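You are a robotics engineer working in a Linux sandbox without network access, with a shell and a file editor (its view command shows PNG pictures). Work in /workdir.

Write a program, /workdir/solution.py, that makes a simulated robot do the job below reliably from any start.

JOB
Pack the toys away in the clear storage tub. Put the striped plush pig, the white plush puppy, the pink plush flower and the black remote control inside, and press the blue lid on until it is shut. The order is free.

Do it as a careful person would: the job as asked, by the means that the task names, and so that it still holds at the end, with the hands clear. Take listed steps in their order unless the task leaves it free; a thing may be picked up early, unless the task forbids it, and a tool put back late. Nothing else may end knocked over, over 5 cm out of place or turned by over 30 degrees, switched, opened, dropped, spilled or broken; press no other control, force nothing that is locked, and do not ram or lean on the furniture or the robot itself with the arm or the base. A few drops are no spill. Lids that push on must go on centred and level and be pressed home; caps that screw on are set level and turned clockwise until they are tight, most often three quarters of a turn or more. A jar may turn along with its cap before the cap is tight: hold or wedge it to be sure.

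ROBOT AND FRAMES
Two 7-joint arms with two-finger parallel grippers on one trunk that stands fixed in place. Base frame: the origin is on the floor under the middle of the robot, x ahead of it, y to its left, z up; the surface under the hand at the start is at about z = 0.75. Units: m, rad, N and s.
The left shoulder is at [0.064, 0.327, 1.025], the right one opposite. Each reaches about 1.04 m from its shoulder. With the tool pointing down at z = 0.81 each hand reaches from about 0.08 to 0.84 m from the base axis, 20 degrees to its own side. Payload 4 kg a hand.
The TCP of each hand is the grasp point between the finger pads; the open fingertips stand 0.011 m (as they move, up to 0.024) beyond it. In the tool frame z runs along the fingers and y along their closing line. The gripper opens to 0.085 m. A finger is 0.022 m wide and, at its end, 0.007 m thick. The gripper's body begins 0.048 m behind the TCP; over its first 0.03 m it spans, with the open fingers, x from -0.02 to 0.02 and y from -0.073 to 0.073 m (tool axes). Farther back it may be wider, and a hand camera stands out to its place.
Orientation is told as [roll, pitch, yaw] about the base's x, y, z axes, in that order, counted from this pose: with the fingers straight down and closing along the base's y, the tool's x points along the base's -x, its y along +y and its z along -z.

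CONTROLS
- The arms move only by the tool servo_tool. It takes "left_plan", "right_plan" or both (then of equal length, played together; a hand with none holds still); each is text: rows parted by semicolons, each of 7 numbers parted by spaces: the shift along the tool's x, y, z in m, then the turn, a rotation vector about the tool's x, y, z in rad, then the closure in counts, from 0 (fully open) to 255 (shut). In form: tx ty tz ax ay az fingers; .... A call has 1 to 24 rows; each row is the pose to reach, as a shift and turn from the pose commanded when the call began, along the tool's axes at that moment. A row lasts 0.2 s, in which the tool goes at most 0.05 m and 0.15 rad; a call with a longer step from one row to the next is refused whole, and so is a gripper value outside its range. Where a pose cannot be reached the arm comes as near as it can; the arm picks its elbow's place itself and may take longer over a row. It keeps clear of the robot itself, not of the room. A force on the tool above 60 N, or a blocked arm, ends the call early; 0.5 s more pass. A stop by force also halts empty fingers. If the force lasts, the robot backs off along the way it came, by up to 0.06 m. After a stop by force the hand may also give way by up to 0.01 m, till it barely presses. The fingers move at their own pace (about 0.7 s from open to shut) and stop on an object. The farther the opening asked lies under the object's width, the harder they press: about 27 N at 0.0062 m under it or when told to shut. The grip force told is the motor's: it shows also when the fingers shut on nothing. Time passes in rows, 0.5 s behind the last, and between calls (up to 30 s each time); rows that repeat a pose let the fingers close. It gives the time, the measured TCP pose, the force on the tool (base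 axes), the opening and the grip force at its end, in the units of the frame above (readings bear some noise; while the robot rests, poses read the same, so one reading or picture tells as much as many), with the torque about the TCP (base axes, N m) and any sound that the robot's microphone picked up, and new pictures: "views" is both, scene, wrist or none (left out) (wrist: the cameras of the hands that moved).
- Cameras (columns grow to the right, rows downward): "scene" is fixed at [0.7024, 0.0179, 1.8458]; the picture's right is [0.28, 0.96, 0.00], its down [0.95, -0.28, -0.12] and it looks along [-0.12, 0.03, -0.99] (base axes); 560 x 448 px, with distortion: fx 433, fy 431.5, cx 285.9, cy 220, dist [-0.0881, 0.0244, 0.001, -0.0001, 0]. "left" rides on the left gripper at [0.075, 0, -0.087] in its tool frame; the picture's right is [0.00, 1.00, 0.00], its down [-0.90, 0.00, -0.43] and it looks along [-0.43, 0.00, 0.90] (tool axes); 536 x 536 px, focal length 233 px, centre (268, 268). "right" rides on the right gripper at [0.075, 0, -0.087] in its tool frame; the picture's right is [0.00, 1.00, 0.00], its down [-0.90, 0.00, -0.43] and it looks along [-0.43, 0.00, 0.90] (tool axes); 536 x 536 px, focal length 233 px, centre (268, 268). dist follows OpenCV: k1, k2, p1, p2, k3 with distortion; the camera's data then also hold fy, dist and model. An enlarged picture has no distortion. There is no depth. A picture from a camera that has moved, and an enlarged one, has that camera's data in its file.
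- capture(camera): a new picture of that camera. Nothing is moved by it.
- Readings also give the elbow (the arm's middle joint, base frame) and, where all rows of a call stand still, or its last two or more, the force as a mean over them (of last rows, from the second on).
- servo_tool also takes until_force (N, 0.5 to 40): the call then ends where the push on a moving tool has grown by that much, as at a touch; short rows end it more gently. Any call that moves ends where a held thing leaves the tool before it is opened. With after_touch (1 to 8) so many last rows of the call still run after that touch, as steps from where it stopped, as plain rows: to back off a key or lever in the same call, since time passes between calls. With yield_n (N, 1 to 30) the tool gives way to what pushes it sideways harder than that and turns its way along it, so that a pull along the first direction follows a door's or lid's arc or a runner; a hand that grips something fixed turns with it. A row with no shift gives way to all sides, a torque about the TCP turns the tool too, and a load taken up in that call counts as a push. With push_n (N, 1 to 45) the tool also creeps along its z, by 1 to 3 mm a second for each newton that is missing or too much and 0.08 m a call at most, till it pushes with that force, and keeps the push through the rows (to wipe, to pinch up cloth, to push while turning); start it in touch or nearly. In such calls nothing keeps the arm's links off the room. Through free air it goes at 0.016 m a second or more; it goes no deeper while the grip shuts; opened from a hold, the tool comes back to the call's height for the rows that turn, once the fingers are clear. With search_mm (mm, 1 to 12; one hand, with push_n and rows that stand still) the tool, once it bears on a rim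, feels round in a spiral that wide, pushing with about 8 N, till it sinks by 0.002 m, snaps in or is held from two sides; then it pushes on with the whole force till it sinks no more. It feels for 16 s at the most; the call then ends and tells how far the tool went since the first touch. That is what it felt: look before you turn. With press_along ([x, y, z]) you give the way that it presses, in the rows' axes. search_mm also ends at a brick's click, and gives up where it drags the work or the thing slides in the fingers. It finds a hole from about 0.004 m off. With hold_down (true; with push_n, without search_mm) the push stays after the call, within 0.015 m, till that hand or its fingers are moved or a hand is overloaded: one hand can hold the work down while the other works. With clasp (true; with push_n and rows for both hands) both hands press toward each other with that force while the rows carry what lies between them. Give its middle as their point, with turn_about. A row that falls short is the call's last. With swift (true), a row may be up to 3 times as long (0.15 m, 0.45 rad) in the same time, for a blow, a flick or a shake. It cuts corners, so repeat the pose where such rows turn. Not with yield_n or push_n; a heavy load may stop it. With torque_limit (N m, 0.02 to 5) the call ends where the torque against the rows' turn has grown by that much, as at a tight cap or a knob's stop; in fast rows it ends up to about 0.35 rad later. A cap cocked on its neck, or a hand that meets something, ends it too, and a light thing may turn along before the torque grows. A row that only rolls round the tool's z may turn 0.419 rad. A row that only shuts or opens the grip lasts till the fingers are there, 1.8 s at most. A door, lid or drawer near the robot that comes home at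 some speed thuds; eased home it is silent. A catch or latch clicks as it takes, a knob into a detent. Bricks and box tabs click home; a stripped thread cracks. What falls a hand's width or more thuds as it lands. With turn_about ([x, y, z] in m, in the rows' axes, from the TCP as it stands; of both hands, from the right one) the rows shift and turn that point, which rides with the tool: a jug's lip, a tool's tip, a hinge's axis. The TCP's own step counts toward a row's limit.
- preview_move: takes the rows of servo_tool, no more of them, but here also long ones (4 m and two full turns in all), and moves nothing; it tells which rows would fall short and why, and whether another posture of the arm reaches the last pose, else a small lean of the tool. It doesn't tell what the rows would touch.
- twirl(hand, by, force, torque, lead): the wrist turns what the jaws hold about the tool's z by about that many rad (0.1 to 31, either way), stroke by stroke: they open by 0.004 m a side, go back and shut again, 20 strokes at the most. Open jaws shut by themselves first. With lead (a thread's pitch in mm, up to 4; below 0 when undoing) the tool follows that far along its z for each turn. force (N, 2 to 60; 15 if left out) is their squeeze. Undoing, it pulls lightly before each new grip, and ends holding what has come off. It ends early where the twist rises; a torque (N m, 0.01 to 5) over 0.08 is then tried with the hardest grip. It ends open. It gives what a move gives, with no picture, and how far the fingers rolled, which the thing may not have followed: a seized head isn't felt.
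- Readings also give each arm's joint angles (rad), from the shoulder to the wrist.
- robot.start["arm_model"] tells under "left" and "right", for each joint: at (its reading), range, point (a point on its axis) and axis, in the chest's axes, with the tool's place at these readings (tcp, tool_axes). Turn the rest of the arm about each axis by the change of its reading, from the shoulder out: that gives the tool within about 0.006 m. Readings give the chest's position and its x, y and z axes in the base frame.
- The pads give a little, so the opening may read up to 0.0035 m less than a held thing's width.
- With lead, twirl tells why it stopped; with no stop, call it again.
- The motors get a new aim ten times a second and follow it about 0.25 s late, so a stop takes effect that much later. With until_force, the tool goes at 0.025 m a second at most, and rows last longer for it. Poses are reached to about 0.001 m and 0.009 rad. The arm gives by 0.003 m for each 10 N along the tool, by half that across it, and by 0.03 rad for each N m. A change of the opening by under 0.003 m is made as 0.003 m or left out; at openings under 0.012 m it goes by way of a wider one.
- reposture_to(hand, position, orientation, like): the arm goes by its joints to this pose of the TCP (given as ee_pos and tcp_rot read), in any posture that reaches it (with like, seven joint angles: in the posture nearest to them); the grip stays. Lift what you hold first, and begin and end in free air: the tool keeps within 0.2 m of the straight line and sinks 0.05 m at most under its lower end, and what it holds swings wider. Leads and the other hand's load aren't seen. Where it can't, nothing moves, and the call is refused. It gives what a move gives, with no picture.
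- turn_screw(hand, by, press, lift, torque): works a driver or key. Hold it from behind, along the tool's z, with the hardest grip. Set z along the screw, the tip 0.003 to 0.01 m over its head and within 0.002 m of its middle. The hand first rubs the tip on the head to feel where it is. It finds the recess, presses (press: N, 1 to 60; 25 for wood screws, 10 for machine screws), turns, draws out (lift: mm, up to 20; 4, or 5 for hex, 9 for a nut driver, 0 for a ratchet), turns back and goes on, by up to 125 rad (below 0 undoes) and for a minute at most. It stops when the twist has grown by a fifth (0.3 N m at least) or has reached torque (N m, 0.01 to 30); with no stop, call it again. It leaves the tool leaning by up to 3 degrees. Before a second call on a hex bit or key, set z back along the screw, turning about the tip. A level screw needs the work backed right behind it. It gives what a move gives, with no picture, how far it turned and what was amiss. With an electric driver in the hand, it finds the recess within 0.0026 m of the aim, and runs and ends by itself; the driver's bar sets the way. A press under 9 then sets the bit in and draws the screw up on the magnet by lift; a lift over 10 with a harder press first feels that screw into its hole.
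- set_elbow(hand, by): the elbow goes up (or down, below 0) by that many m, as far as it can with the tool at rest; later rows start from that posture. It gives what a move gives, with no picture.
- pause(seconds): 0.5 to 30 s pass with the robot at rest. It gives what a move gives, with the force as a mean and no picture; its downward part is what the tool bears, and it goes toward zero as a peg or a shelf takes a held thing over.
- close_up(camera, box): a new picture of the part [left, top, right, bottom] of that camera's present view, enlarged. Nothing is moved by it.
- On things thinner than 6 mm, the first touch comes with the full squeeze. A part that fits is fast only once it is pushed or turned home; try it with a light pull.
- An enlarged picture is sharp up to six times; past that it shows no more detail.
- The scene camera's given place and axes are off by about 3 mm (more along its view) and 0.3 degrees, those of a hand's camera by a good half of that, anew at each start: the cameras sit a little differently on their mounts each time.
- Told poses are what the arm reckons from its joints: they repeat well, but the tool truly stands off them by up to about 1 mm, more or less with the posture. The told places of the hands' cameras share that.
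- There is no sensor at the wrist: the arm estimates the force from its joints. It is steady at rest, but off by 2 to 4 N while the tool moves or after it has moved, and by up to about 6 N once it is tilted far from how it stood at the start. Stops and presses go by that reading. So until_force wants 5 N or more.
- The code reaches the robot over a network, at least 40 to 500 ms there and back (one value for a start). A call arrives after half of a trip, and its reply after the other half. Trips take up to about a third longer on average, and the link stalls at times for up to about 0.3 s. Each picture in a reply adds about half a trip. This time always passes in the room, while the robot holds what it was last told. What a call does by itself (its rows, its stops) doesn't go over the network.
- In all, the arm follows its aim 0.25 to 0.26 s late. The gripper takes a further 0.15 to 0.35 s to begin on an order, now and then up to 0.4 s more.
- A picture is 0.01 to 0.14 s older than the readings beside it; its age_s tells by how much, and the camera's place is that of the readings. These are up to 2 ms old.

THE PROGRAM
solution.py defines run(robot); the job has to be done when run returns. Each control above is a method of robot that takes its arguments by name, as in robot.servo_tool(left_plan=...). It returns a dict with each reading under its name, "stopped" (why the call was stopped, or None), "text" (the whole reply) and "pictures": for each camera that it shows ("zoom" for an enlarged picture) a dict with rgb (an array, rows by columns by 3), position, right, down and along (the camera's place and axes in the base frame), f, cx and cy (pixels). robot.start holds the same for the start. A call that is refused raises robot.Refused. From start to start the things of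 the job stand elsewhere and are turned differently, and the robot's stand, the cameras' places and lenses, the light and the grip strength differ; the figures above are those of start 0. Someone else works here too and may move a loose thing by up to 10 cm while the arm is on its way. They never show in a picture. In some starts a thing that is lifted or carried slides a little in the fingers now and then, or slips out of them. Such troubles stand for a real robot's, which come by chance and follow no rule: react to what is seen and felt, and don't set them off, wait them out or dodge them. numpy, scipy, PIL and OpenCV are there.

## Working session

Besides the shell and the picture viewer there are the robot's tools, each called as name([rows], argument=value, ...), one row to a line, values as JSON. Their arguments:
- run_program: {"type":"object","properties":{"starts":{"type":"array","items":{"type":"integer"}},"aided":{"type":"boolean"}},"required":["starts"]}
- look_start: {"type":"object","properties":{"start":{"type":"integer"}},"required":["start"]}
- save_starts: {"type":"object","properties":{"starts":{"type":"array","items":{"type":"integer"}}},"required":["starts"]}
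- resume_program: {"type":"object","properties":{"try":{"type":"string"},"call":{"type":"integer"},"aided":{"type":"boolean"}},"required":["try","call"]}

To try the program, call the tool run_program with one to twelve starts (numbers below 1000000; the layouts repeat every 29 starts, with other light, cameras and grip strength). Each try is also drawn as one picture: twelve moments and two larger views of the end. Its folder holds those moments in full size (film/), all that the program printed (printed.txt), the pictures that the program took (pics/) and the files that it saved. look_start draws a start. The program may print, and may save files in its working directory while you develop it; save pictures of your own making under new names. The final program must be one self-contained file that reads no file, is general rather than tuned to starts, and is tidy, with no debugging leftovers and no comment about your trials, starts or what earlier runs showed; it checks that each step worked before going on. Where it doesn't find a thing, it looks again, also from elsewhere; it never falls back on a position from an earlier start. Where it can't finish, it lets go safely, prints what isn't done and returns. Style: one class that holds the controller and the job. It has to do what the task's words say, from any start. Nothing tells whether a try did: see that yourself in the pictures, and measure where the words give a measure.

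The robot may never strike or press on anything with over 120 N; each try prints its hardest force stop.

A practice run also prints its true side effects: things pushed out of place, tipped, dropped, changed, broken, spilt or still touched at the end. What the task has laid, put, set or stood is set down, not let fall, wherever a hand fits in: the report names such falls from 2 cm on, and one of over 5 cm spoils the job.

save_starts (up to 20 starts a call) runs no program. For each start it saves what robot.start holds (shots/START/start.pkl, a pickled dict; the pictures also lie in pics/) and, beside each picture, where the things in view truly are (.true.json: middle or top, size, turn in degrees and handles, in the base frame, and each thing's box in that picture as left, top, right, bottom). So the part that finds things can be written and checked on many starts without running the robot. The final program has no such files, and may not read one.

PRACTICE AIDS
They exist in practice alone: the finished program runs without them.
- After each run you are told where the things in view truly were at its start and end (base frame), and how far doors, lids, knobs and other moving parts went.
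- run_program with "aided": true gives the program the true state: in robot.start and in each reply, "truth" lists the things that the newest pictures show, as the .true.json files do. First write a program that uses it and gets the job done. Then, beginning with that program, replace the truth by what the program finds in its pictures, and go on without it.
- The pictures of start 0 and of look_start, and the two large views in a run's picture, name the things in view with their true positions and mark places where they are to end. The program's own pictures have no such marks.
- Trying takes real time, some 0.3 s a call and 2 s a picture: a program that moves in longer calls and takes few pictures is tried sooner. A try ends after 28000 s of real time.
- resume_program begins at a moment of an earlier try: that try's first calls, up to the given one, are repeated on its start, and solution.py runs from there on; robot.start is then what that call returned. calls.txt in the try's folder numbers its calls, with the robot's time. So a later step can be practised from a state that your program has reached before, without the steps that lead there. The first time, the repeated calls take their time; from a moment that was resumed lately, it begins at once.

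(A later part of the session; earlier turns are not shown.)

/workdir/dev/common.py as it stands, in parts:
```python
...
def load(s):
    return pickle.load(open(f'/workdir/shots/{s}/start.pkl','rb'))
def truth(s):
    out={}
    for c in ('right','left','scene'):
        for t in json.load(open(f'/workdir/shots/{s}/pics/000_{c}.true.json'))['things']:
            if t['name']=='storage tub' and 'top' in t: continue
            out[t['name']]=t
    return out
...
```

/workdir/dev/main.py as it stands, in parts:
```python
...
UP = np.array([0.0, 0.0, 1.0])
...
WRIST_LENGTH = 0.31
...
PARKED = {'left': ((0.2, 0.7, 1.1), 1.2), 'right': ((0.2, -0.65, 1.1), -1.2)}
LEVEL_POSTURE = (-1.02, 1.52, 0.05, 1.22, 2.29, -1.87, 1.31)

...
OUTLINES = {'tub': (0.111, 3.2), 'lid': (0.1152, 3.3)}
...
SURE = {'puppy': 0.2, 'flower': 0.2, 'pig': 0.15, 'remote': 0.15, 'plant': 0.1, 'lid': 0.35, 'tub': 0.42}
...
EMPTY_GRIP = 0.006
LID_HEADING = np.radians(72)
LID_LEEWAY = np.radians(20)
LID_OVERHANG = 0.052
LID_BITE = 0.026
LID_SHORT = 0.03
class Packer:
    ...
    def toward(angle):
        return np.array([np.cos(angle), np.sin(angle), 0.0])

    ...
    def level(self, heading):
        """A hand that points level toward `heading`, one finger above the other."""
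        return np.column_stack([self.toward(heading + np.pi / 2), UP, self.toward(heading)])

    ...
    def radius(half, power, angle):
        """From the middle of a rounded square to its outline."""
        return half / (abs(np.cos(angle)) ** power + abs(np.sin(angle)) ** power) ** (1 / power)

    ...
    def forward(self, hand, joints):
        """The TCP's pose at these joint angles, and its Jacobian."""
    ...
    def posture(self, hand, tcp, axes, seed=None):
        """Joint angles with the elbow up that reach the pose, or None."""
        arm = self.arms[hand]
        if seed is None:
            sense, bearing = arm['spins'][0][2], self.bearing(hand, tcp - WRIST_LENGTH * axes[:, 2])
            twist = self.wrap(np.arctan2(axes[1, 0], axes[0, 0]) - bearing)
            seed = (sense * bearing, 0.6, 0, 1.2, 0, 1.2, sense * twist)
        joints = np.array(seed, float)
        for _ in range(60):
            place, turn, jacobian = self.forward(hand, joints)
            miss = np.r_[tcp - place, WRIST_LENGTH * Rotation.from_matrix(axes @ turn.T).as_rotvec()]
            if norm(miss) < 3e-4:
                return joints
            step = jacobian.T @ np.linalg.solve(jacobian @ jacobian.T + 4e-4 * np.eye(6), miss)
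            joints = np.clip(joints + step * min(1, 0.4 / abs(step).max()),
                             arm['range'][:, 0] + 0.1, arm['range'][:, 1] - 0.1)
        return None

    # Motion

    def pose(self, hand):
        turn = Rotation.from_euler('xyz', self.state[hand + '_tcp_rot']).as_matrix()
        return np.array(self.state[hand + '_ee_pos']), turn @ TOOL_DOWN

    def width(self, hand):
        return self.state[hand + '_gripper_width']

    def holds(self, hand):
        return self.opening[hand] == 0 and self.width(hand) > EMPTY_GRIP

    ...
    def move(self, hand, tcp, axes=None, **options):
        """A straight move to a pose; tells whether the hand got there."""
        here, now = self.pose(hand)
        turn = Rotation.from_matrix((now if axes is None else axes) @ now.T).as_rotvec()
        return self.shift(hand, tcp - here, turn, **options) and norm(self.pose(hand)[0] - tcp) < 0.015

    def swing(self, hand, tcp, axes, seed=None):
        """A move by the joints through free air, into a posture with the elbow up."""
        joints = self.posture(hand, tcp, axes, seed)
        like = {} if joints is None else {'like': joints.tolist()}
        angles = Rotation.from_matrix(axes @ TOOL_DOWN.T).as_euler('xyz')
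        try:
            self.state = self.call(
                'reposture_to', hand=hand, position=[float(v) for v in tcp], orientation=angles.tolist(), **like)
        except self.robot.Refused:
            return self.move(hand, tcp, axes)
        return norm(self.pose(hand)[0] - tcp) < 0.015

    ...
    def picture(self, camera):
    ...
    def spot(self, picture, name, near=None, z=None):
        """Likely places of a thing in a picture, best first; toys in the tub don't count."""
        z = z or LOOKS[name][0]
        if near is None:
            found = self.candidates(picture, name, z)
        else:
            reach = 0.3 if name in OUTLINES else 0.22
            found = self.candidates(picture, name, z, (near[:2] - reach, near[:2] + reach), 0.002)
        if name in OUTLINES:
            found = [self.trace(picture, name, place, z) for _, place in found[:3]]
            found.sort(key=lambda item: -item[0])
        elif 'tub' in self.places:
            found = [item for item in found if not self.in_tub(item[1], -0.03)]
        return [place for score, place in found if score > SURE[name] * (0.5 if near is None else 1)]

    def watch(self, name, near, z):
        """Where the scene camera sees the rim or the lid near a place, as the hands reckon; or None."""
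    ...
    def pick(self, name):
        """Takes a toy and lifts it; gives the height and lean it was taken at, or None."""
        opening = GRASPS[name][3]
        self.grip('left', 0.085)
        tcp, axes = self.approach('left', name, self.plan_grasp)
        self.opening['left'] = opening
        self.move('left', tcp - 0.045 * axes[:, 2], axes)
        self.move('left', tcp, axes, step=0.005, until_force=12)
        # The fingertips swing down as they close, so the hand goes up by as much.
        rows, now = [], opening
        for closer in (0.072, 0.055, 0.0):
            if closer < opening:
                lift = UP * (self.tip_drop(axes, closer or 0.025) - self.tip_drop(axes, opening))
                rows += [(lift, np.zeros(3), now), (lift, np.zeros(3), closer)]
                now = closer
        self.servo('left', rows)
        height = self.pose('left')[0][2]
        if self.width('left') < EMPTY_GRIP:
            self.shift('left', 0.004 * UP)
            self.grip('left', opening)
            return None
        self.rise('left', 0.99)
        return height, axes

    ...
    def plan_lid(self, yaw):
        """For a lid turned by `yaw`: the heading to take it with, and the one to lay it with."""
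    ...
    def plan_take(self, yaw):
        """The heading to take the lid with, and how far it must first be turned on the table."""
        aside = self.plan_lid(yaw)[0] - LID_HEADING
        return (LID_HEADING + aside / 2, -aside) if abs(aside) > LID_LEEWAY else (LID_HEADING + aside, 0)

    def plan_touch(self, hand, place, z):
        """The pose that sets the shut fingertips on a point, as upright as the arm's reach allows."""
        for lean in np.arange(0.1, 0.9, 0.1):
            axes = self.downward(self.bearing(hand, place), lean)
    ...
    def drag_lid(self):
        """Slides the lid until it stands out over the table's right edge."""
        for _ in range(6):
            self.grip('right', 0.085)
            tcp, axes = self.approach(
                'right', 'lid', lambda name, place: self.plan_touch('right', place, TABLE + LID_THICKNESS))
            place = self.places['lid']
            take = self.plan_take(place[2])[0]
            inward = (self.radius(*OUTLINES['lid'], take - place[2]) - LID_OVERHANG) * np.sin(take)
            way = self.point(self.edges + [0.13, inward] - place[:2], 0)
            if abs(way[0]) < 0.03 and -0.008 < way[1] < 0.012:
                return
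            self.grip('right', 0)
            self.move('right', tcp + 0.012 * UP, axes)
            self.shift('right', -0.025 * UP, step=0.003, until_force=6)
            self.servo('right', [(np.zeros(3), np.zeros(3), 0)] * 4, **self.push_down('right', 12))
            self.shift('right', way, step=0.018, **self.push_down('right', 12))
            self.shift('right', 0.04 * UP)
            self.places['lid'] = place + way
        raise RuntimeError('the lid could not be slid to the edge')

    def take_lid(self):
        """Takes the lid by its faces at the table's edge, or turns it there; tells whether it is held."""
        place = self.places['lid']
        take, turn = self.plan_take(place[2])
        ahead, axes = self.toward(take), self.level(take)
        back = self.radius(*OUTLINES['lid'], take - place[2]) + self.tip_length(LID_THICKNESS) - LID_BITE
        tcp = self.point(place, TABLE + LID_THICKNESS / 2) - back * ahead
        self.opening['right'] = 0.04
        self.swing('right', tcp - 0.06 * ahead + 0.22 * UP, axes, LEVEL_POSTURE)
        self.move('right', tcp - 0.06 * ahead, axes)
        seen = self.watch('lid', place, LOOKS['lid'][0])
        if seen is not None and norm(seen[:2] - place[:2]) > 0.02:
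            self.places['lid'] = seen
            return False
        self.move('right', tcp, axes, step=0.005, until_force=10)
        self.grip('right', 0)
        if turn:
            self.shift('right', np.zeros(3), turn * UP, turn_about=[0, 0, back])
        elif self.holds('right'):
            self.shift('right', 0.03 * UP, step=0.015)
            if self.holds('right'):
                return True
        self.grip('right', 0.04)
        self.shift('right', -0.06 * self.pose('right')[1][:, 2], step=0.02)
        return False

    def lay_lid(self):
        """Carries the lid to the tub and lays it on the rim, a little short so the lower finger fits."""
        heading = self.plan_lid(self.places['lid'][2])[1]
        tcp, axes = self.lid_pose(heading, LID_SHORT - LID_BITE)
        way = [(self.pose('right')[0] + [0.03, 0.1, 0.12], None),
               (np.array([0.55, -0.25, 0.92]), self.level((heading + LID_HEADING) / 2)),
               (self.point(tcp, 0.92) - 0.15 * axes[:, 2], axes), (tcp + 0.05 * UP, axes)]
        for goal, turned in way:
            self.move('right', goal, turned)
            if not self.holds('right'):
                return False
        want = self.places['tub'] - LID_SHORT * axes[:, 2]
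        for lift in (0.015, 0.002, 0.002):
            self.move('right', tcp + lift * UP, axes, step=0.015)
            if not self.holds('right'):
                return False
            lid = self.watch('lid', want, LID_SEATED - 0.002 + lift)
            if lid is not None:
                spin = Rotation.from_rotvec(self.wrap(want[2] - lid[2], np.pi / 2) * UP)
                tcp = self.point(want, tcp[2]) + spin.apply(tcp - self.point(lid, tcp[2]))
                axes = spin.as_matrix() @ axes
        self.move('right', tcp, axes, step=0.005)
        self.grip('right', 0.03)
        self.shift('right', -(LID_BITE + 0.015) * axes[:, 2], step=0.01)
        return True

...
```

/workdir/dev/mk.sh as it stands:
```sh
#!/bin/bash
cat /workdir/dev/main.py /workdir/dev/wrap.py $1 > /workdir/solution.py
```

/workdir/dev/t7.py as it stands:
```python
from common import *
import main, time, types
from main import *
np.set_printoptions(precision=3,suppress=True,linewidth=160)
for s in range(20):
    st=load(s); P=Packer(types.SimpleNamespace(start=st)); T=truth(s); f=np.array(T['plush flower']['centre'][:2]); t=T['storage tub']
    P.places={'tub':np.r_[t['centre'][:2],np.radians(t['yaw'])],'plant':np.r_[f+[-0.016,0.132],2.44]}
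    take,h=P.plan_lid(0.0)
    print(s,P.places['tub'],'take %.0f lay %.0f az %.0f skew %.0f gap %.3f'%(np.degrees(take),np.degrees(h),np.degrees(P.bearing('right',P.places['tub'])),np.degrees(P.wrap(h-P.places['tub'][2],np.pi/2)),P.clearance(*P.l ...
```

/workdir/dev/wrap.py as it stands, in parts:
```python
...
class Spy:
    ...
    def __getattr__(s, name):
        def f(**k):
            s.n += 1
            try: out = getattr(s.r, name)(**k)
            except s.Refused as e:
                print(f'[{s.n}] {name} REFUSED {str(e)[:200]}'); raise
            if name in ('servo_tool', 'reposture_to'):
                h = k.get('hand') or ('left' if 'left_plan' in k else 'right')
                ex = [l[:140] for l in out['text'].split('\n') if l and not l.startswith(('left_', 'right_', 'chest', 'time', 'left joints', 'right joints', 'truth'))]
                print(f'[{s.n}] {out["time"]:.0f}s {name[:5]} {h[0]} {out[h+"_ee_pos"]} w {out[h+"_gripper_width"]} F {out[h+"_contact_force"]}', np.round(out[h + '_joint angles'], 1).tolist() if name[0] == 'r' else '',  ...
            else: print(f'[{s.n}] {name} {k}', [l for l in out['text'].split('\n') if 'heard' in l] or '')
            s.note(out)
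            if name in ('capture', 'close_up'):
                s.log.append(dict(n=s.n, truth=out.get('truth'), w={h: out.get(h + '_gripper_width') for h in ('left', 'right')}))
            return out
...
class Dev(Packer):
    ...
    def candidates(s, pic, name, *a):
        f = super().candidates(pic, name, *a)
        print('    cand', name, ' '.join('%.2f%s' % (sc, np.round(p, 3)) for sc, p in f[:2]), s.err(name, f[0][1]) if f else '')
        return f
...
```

```bash
cd /workdir/dev; cat > t9.py <<'E'
from common import *
import types
from main import *
np.set_printoptions(precision=2,suppress=True,linewidth=160)
P=Packer(types.SimpleNamespace(start=load(0))); arm=P.arms['right']
def elbow(j):
    turns = Rotation.from_rotvec(arm['spins'] * (j - arm['at'])[:, None]).as_matrix()
    turn, shift, pts = np.eye(3), np.zeros(3), []
    for point, step in zip(arm['points'], turns):
        pts.append(turn @ point + shift); turn = turn @ step; shift = pts[-1] - turn @ point
    return pts[3]
print(arm['range'].T, arm['points'])
arm['range']=arm['range']+[-0.3,0.3]
for ex,ey in ((0.19,-0.4),(0.19,-0.5),(0.29,-0.4),(0.29,-0.5)):
  for h in (45,52,72,92,98):
    a=P.toward(np.radians(h)); tcp=np.array([ex+0.13,ey+0.06,0.7555])-0.115*a
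    out=[]
    for d in (-0.06*a+0.22*UP,-0.04*a+0.17*UP,-0.06*a,0*a):
        j=P.posture('right',tcp+d,P.level(np.radians(h)),LEVEL_POSTURE)
        out.append('none' if j is None else '%s e%.2f'%(j[[2,4,5]],elbow(j)[2]))
    print(ex,ey,h,' | '.join(out))
E
python3 t9.py; grep -h "out of reach" /workdir/runs/035_start*/printed.txt | cut -c1-260
```

```text
[[-3.05 -2.2  -3.05  0.03 -3.05 -2.04 -3.05]
 [ 3.05  2.2   3.05  2.53  3.05  2.04  3.05]] [[ 0.06 -0.33  0.9 ]
 [ 0.06 -0.34  1.02]
 [ 0.13 -0.33  1.22]
 [ 0.2  -0.31  1.42]
 [ 0.36 -0.18  1.4 ]
 [ 0.45 -0.12  1.39]
 [ 0.45 -0.12  1.22]]
0.19 -0.4 45 [ 0.32  2.56 -1.8 ] e1.28 | [ 0.3   2.5  -1.68] e1.23 | [ 0.28  2.41 -1.6 ] e1.05 | [ 0.22  2.32 -1.48] e1.04
0.19 -0.4 52 [ 0.27  2.54 -1.85] e1.28 | [ 0.25  2.5  -1.74] e1.23 | [ 0.25  2.43 -1.66] e1.06 | [ 0.19  2.35 -1.53] e1.06
0.19 -0.4 72 [ 0.16  2.52 -2.01] e1.26 | [ 0.16  2.51 -1.9 ] e1.22 | [ 0.18  2.49 -1.84] e1.06 | [ 0.14  2.44 -1.7 ] e1.07
0.19 -0.4 92 [ 0.08  2.54 -2.18] e1.22 | [ 0.09  2.56 -2.08] e1.19 | [ 0.09  2.56 -2.03] e1.03 | [ 0.09  2.54 -1.87] e1.05
0.19 -0.4 98 [ 0.05  2.55 -2.24] e1.21 | [ 0.06  2.57 -2.13] e1.18 | [ 0.07  2.58 -2.1 ] e1.02 | [ 0.07  2.57 -1.93] e1.05
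0.19 -0.5 45 [ 0.28  2.46 -2.01] e1.26 | [ 0.27  2.44 -1.9 ] e1.22 | [ 0.26  2.38 -1.83] e1.06 | [ 0.22  2.33 -1.71] e1.06
0.19 -0.5 52 [ 0.25  2.46 -2.07] e1.25 | [ 0.24  2.45 -1.96] e1.22 | [ 0.24  2.4  -1.89] e1.06 | [ 0.2   2.36 -1.76] e1.06
0.19 -0.5 72 [ 0.16  2.47 -2.24] e1.21 | [ 0.17  2.48 -2.14] e1.18 | [ 0.17  2.46 -2.1 ] e1.02 | [ 0.16  2.46 -1.94] e1.05
0.19 -0.5 92 none | none | none | [ 0.1   2.56 -2.15] e1.01
0.19 -0.5 98 none | none | none | [ 0.07  2.59 -2.21] e1.00
0.29 -0.4 45 [ 0.18  2.29 -1.73] e1.29 | [ 0.15  2.24 -1.63] e1.24 | [ 0.14  2.22 -1.55] e1.06 | [ 0.06  2.11 -1.45] e1.05
0.29 -0.4 52 [ 0.15  2.29 -1.8 ] e1.28 | [ 0.13  2.26 -1.7 ] e1.24 | [ 0.12  2.25 -1.62] e1.07 | [ 0.06  2.16 -1.51] e1.06
0.29 -0.4 72 [ 0.08  2.31 -2.  ] e1.25 | [ 0.07  2.31 -1.9 ] e1.21 | [ 0.08  2.33 -1.85] e1.05 | [ 0.05  2.28 -1.72] e1.07
0.29 -0.4 92 [ 0.02  2.32 -2.23] e1.19 | [ 0.01  2.36 -2.14] e1.16 | [ 0.02  2.38 -2.13] e1.00 | [ 0.01  2.39 -1.97] e1.03
0.29 -0.4 98 none | [-0.01  2.37 -2.22] e1.14 | [-0.    2.37 -2.24] e0.97 | [-0.    2.41 -2.05] e1.01
0.29 -0.5 45 [ 0.18  2.25 -1.92] e1.27 | [ 0.16  2.23 -1.82] e1.23 | [ 0.15  2.22 -1.75] e1.07 | [ 0.1   2.15 -1.65] e1.07
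0.29 -0.5 52 [ 0.16  2.25 -1.99] e1.25 | [ 0.14  2.25 -1.9 ] e1.22 | [ 0.14  2.25 -1.83] e1.06 | [ 0.09  2.2  -1.71] e1.07
0.29 -0.5 72 [ 0.1   2.26 -2.21] e1.20 | [ 0.09  2.29 -2.12] e1.17 | [ 0.09  2.3  -2.1 ] e1.01 | [ 0.08  2.3  -1.95] e1.04
0.29 -0.5 92 none | none | none | none
0.29 -0.5 98 none | none | none | none
[112] 265s servo r [0.5434, 0.1608, 0.8576] w 0.0304 F [1.9, 0.0, 1.6]  ["right hand out of reach, approached as far as the arm can: row 1 (row 1: the arm can't take that pose from this posture; short by 0.0 m and "]
```

```bash
cd /workdir/dev; python3 - <<'E'
s=open('main.py').read()
old=s[s.index("        joints = np.array(seed, float)\n"):s.index("    # Motion")]
new='''        joints, (low, high) = np.array(seed, float), (arm['range'] + [0.06, -0.06]).T
        for _ in range(60):
            place, turn, jacobian = self.forward(hand, joints)
            miss = np.r_[tcp - place, WRIST_LENGTH * Rotation.from_matrix(axes @ turn.T).as_rotvec()]
            if norm(miss) < 3e-4:
                return joints
            for _ in range(2):
                step = jacobian.T @ np.linalg.solve(jacobian @ jacobian.T + 4e-4 * np.eye(6), miss)
                jacobian[:, (joints <= low) & (step < 0) | (joints >= high) & (step > 0)] = 0
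            joints = np.clip(joints + step * min(1, 0.4 / abs(step).max()), low, high)
        return None

'''
s=s.replace(old,new)
open('main.py','w').write(s)
E
sed -i "s/^arm\['range'\]=.*//; s/(45,52,72,92,98)/(42,62,72,82,92)/; s/-0.06\*a+0.22\*UP,-0.04\*a+0.17\*UP,-0.06\*a,0\*a/-0.045*a+0.18*UP,-0.045*a,0*a/; s/(j\[\[2,4,5\]\],elbow(j)\[2\])/(j[[2,4,5]],elbow(j))/; s/e%.2f/e%s/" t9.py; python3 t9.py | tail -20; python3 - <<'E'
from common import *
for s in range(20):
    T=truth(s); f=np.array(T['plush flower']['centre'][:2]); print(s,(f-[0.692,-0.049]).round(2),end='; ')
E
```

```text
0.19 -0.4 42 [ 0.32  2.52 -1.68] e[ 0.04 -0.69  1.24] | [ 0.28  2.38 -1.55] e[ 0.04 -0.75  1.05] | [ 0.23  2.31 -1.46] e[ 0.07 -0.75  1.04]
0.19 -0.4 62 [ 0.21  2.51 -1.84] e[ 0.14 -0.68  1.24] | [ 0.2   2.44 -1.71] e[ 0.15 -0.74  1.06] | [ 0.17  2.39 -1.61] e[ 0.17 -0.73  1.06]
0.19 -0.4 72 [ 0.16  2.52 -1.93] e[ 0.18 -0.68  1.23] | [ 0.17  2.48 -1.8 ] e[ 0.2  -0.72  1.06] | [ 0.14  2.44 -1.7 ] e[ 0.22 -0.72  1.07]
0.19 -0.4 82 [ 0.04  2.55 -1.98] e[ 0.21 -0.67  1.22] | [ 0.13  2.51 -1.89] e[ 0.24 -0.71  1.05] | [ 0.12  2.49 -1.78] e[ 0.26 -0.7   1.06]
0.19 -0.4 92 [-0.26  2.67 -1.98] e[ 0.2  -0.69  1.19] | [ 0.07  2.57 -1.98] e[ 0.28 -0.69  1.04] | [ 0.09  2.54 -1.87] e[ 0.3  -0.68  1.05]
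0.19 -0.5 42 [ 0.28  2.44 -1.9 ] e[ 0.05 -0.69  1.23] | [ 0.26  2.36 -1.77] e[ 0.05 -0.75  1.06] | [ 0.22  2.31 -1.68] e[ 0.07 -0.75  1.06]
0.19 -0.5 62 [-0.01  2.52 -1.98] e[ 0.08 -0.71  1.21] | [ 0.2   2.43 -1.96] e[ 0.13 -0.74  1.05] | [ 0.18  2.41 -1.85] e[ 0.15 -0.74  1.06]
0.19 -0.5 72 [-0.33  2.66 -1.98] e[ 0.06 -0.72  1.18] | [-0.03  2.59 -1.98] e[ 0.13 -0.74  1.03] | [ 0.16  2.46 -1.94] e[ 0.19 -0.73  1.05]
0.19 -0.5 82 none | none | [-0.03  2.61 -1.98] e[ 0.2  -0.73  1.03]
0.19 -0.5 92 none | none | none
0.29 -0.4 42 [ 0.17  2.24 -1.62] e[ 0.11 -0.68  1.25] | [ 0.12  2.18 -1.5 ] e[ 0.12 -0.75  1.05] | [ 0.07  2.08 -1.43] e[ 0.14 -0.74  1.04]
0.29 -0.4 62 [ 0.1   2.29 -1.82] e[ 0.19 -0.67  1.24] | [ 0.09  2.28 -1.7 ] e[ 0.21 -0.72  1.07] | [ 0.06  2.22 -1.61] e[ 0.23 -0.71  1.07]
0.29 -0.4 72 [ 0.07  2.32 -1.92] e[ 0.23 -0.66  1.22] | [ 0.08  2.32 -1.81] e[ 0.25 -0.7   1.06] | [ 0.05  2.28 -1.72] e[ 0.27 -0.69  1.07]
0.29 -0.4 82 [-0.07  2.38 -1.98] e[ 0.25 -0.67  1.2 ] | [ 0.05  2.36 -1.94] e[ 0.29 -0.68  1.04] | [ 0.04  2.34 -1.84] e[ 0.3  -0.67  1.05]
0.29 -0.4 92 [-0.45  2.59 -1.98] e[ 0.23 -0.69  1.15] | [-0.31  2.63 -1.98] e[ 0.27 -0.69  1.  ] | [ 0.01  2.39 -1.97] e[ 0.33 -0.65  1.03]
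0.29 -0.5 42 [ 0.17  2.22 -1.81] e[ 0.11 -0.69  1.24] | [ 0.14  2.19 -1.7 ] e[ 0.11 -0.75  1.07] | [ 0.1   2.13 -1.62] e[ 0.13 -0.74  1.07]
0.29 -0.5 62 [ 0.04  2.3  -1.98] e[ 0.16 -0.7   1.2 ] | [ 0.12  2.27 -1.92] e[ 0.19 -0.73  1.04] | [ 0.09  2.25 -1.83] e[ 0.21 -0.72  1.06]
0.29 -0.5 72 [-0.27  2.46 -1.98] e[ 0.15 -0.72  1.17] | [-0.1   2.44 -1.98] e[ 0.19 -0.73  1.01] | [ 0.08  2.3  -1.95] e[ 0.24 -0.71  1.04]
0.29 -0.5 82 [-0.96  2.9  -1.98] e[ 0.11 -0.75  1.06] | none | [-0.26  2.58 -1.98] e[ 0.22 -0.72  1.  ]
0.29 -0.5 92 none | none | none
0 [0. 0.]; 1 [-0.05  0.  ]; 2 [-0.05  0.  ]; 3 [-0.05  0.  ]; 4 [-0.05  0.  ]; 5 [-0.1  0. ]; 6 [-0.05  0.  ]; 7 [-0.1  0. ]; 8 [ 0.   -0.05]; 9 [0.   0.05]; 10 [-0.1  -0.05]; 11 [-0.1   0.05]; 12 [0.   0.05]; 13 [-0.05  0.  ]; 14 [0. 0.]; 15 [-0.1  -0.05]; 16 [-0.05 -0.05]; 17 [-0.05  0.  ]; 18 [-0.05  0.  ]; 19 [-0.05 -0.05]; 
```

```bash
cd /workdir/dev; python3 - <<'E'
s=open('main.py').read()
def rep(a,b):
    global s
    assert s.count(a)==1,(s.count(a),a)
    s=s.replace(a,b)
rep("LEVEL_POSTURE = (-1.02, 1.52, 0.05, 1.22, 2.29, -1.87, 1.31)","LEVEL_POSTURE = (-1.3, 1.2, 0.1, 1.5, 2.3, -1.8, 1.3)")
rep("LID_HEADING = np.radians(72)\nLID_LEEWAY = np.radians(20)\nLID_OVERHANG = 0.052\n","LID_HEADING = np.radians(58)\nLID_LEEWAY = np.radians(15)\n")
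rep("""        joints = self.posture(hand, tcp, axes, seed)
        like = {} if joints is None else {'like': joints.tolist()}
""","""        joints = self.posture(hand, tcp, axes, seed)
        joints = seed if joints is None else joints.tolist()
        like = {'like': list(joints)} if joints else {}
""")
rep("""        return [place for score, place in found if score > SURE[name] * (0.5 if near is None else 1)]
""","""        return [place for score, place in found
                if score > SURE[name] * (0.6 if near is None or norm(place[:2] - near[:2]) < 0.012 else 1)]
""")
rep("""        self.move('left', tcp - 0.045 * axes[:, 2], axes)
        self.move('left', tcp, axes, step=0.005, until_force=12)
""","""        self.move('left', tcp - 0.055 * axes[:, 2], axes)
        for seen in self.spot(self.picture('left'), name, self.places[name])[:1]:
            if norm(seen[:2] - self.places[name][:2]) > 0.012:
                self.places[name] = seen
                return None
        self.move('left', tcp, axes, step=0.005, until_force=12)
        if self.pose('left')[0][2] > tcp[2] + 0.008:
            return None
""")
rep("""        aside = self.plan_lid(yaw)[0] - LID_HEADING
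        return (LID_HEADING + aside / 2, -aside) if abs(aside) > LID_LEEWAY else (LID_HEADING + aside, 0)
""","""        aside = self.plan_lid(yaw)[0] - LID_HEADING
        if abs(aside) <= LID_LEEWAY:
            return LID_HEADING + aside, 0
        aside = np.clip(aside * 1.1, -2 * LID_LEEWAY, 2 * LID_LEEWAY)
        return LID_HEADING + aside / 2, -aside
""")
rep("""            take = self.plan_take(place[2])[0]
            inward = (self.radius(*OUTLINES['lid'], take - place[2]) - LID_OVERHANG) * np.sin(take)
            way = self.point(self.edges + [0.13, inward] - place[:2], 0)
            if abs(way[0]) < 0.03 and -0.008 < way[1] < 0.012:
                return
""","""            take, turn = self.plan_take(place[2])
            reach, slant = self.radius(*OUTLINES['lid'], take - place[2]) - LID_BITE, min(take, take + turn)
            inward = reach * np.sin(slant) - 0.011 * np.cos(slant) - 0.019
            way = self.point(self.edges + [0.13, inward] - place[:2], 0)
            if abs(way[0]) < 0.03 and abs(way[1]) < 0.011:
                return
            if norm(way) > 0.2:
                # A long slide is not exact, so it ends well short of the edge.
                way = self.point(self.edges + 0.135 - place[:2], 0)
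""")
rep("""tcp - 0.06 * ahead + 0.22 * UP, axes, LEVEL_POSTURE)
        self.move('right', tcp - 0.06 * ahead, axes)""","""tcp - 0.045 * ahead + 0.19 * UP, axes, LEVEL_POSTURE)
        self.move('right', tcp - 0.045 * ahead, axes)""")
rep("self.shift('right', -0.06 * self.pose('right')[1][:, 2], step=0.02)","self.shift('right', -0.05 * self.pose('right')[1][:, 2], step=0.02)")
rep("""        way = [(self.pose('right')[0] + [0.03, 0.1, 0.12], None),
               (np.array([0.55, -0.25, 0.92]), self.level((heading + LID_HEADING) / 2)),
               (self.point(tcp, 0.92) - 0.15 * axes[:, 2], axes), (tcp + 0.05 * UP, axes)]
        for goal, turned in way:
            self.move('right', goal, turned)
            if not self.holds('right'):
                return False
""","""        way = [(self.pose('right')[0] + [0.03, 0.1, 0.12], None),
               (np.array([0.55, -0.25, 0.96]), self.level((heading + LID_HEADING) / 2)),
               (self.point(tcp, 0.96), axes)]
        for goal, turned in way:
            arrived = self.move('right', goal, turned)
            if not self.holds('right'):
                return False
            if not arrived:
                raise RuntimeError('the arm could not bring the lid to the tub')
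""")
open('main.py','w').write(s)
w=open('wrap.py').read()
w=w.replace("""np.round(out[h + '_joint angles'], 1).tolist() if name[0] == 'r' else '', ex or '')""","""str(np.round(out[h + '_joint angles'], 1).tolist()).replace(',', '') + ' e%.2f' % out[h + '_elbow'][2] if name[0] == 'r' or h == 'right' else '', ex or '')""")
w=w.replace("""ex = [l[:140] for l""","""ex = [l.replace('the force on the tool changed by as much as was asked; the commanded pose now lies on the row', 'TOUCH#').split('#')[0][:140] for l""")
w=w.replace("""        print('    cand', name,""","""        print('    cand', name,""")
open('wrap.py','w').write(w)
E
sed -i 's/P.plan_lid(0.0)/P.plan_lid(0.26)/; s/P.plan_take(0.)/P.plan_take(0.26)/' t7.py; python3 t7.py; ./mk.sh
```

```text
0 [ 0.82   0.31  -1.571] take 45 lay 30 az 40 skew 30 gap 0.027 [45.265  0.   ]
1 [0.728 0.341 3.054] take 63 lay 43 az 45 skew -42 gap 0.024 [62.8  0. ]
2 [0.612 0.297 1.623] take 71 lay 59 az 49 skew -34 gap 0.045 [70.804  0.   ]
3 [0.677 0.37  1.204] take 72 lay 36 az 49 skew -33 gap 0.105 [72.206  0.   ]
4 [ 0.595  0.482 -1.134] take 64 lay 74 az 57 skew -41 gap 0.031 [64.322  0.   ]
5 [ 0.539  0.351 -2.618] take 55 lay 70 az 55 skew 40 gap 0.030 [55.126  0.   ]
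6 [0.617 0.409 0.035] take 71 lay 58 az 53 skew -34 gap 0.073 [71.207  0.   ]
7 [0.589 0.372 0.489] take 48 lay 61 az 53 skew 33 gap 0.031 [47.731  0.   ]
8 [ 0.698  0.371 -2.688] take 52 lay 63 az 48 skew 37 gap 0.028 [51.798  0.   ]
9 [0.756 0.496 0.087] take 68 lay 58 az 50 skew -37 gap 0.023 [67.556  0.   ]
10 [0.792 0.284 0.087] take 93 lay 83 az 40 skew -12 gap 0.039 [ 73. -30.]
11 [0.61  0.368 1.431] take 72 lay 50 az 52 skew -32 gap 0.036 [72.491  0.   ]
12 [ 0.636  0.429 -2.862] take 69 lay 71 az 53 skew -35 gap 0.036 [69.494  0.   ]
13 [0.643 0.338 1.972] take 51 lay 59 az 49 skew 36 gap 0.022 [51.106  0.   ]
14 [ 0.681  0.457 -0.07 ] take 71 lay 52 az 52 skew -34 gap 0.118 [70.92  0.  ]
15 [ 0.528  0.325 -0.279] take 71 lay 40 az 55 skew -34 gap 0.172 [70.712  0.   ]
16 [ 0.702  0.309 -3.002] take 57 lay 50 az 45 skew 42 gap 0.020 [57.1  0. ]
17 [0.685 0.509 2.583] take 73 lay 26 az 54 skew -32 gap 0.252 [72.997  0.   ]
18 [ 0.61   0.406 -1.117] take 57 lay 69 az 54 skew 43 gap 0.027 [57.402  0.   ]
19 [0.563 0.36  2.443] take 44 lay 79 az 54 skew 29 gap 0.018 [44.149  0.   ]
```

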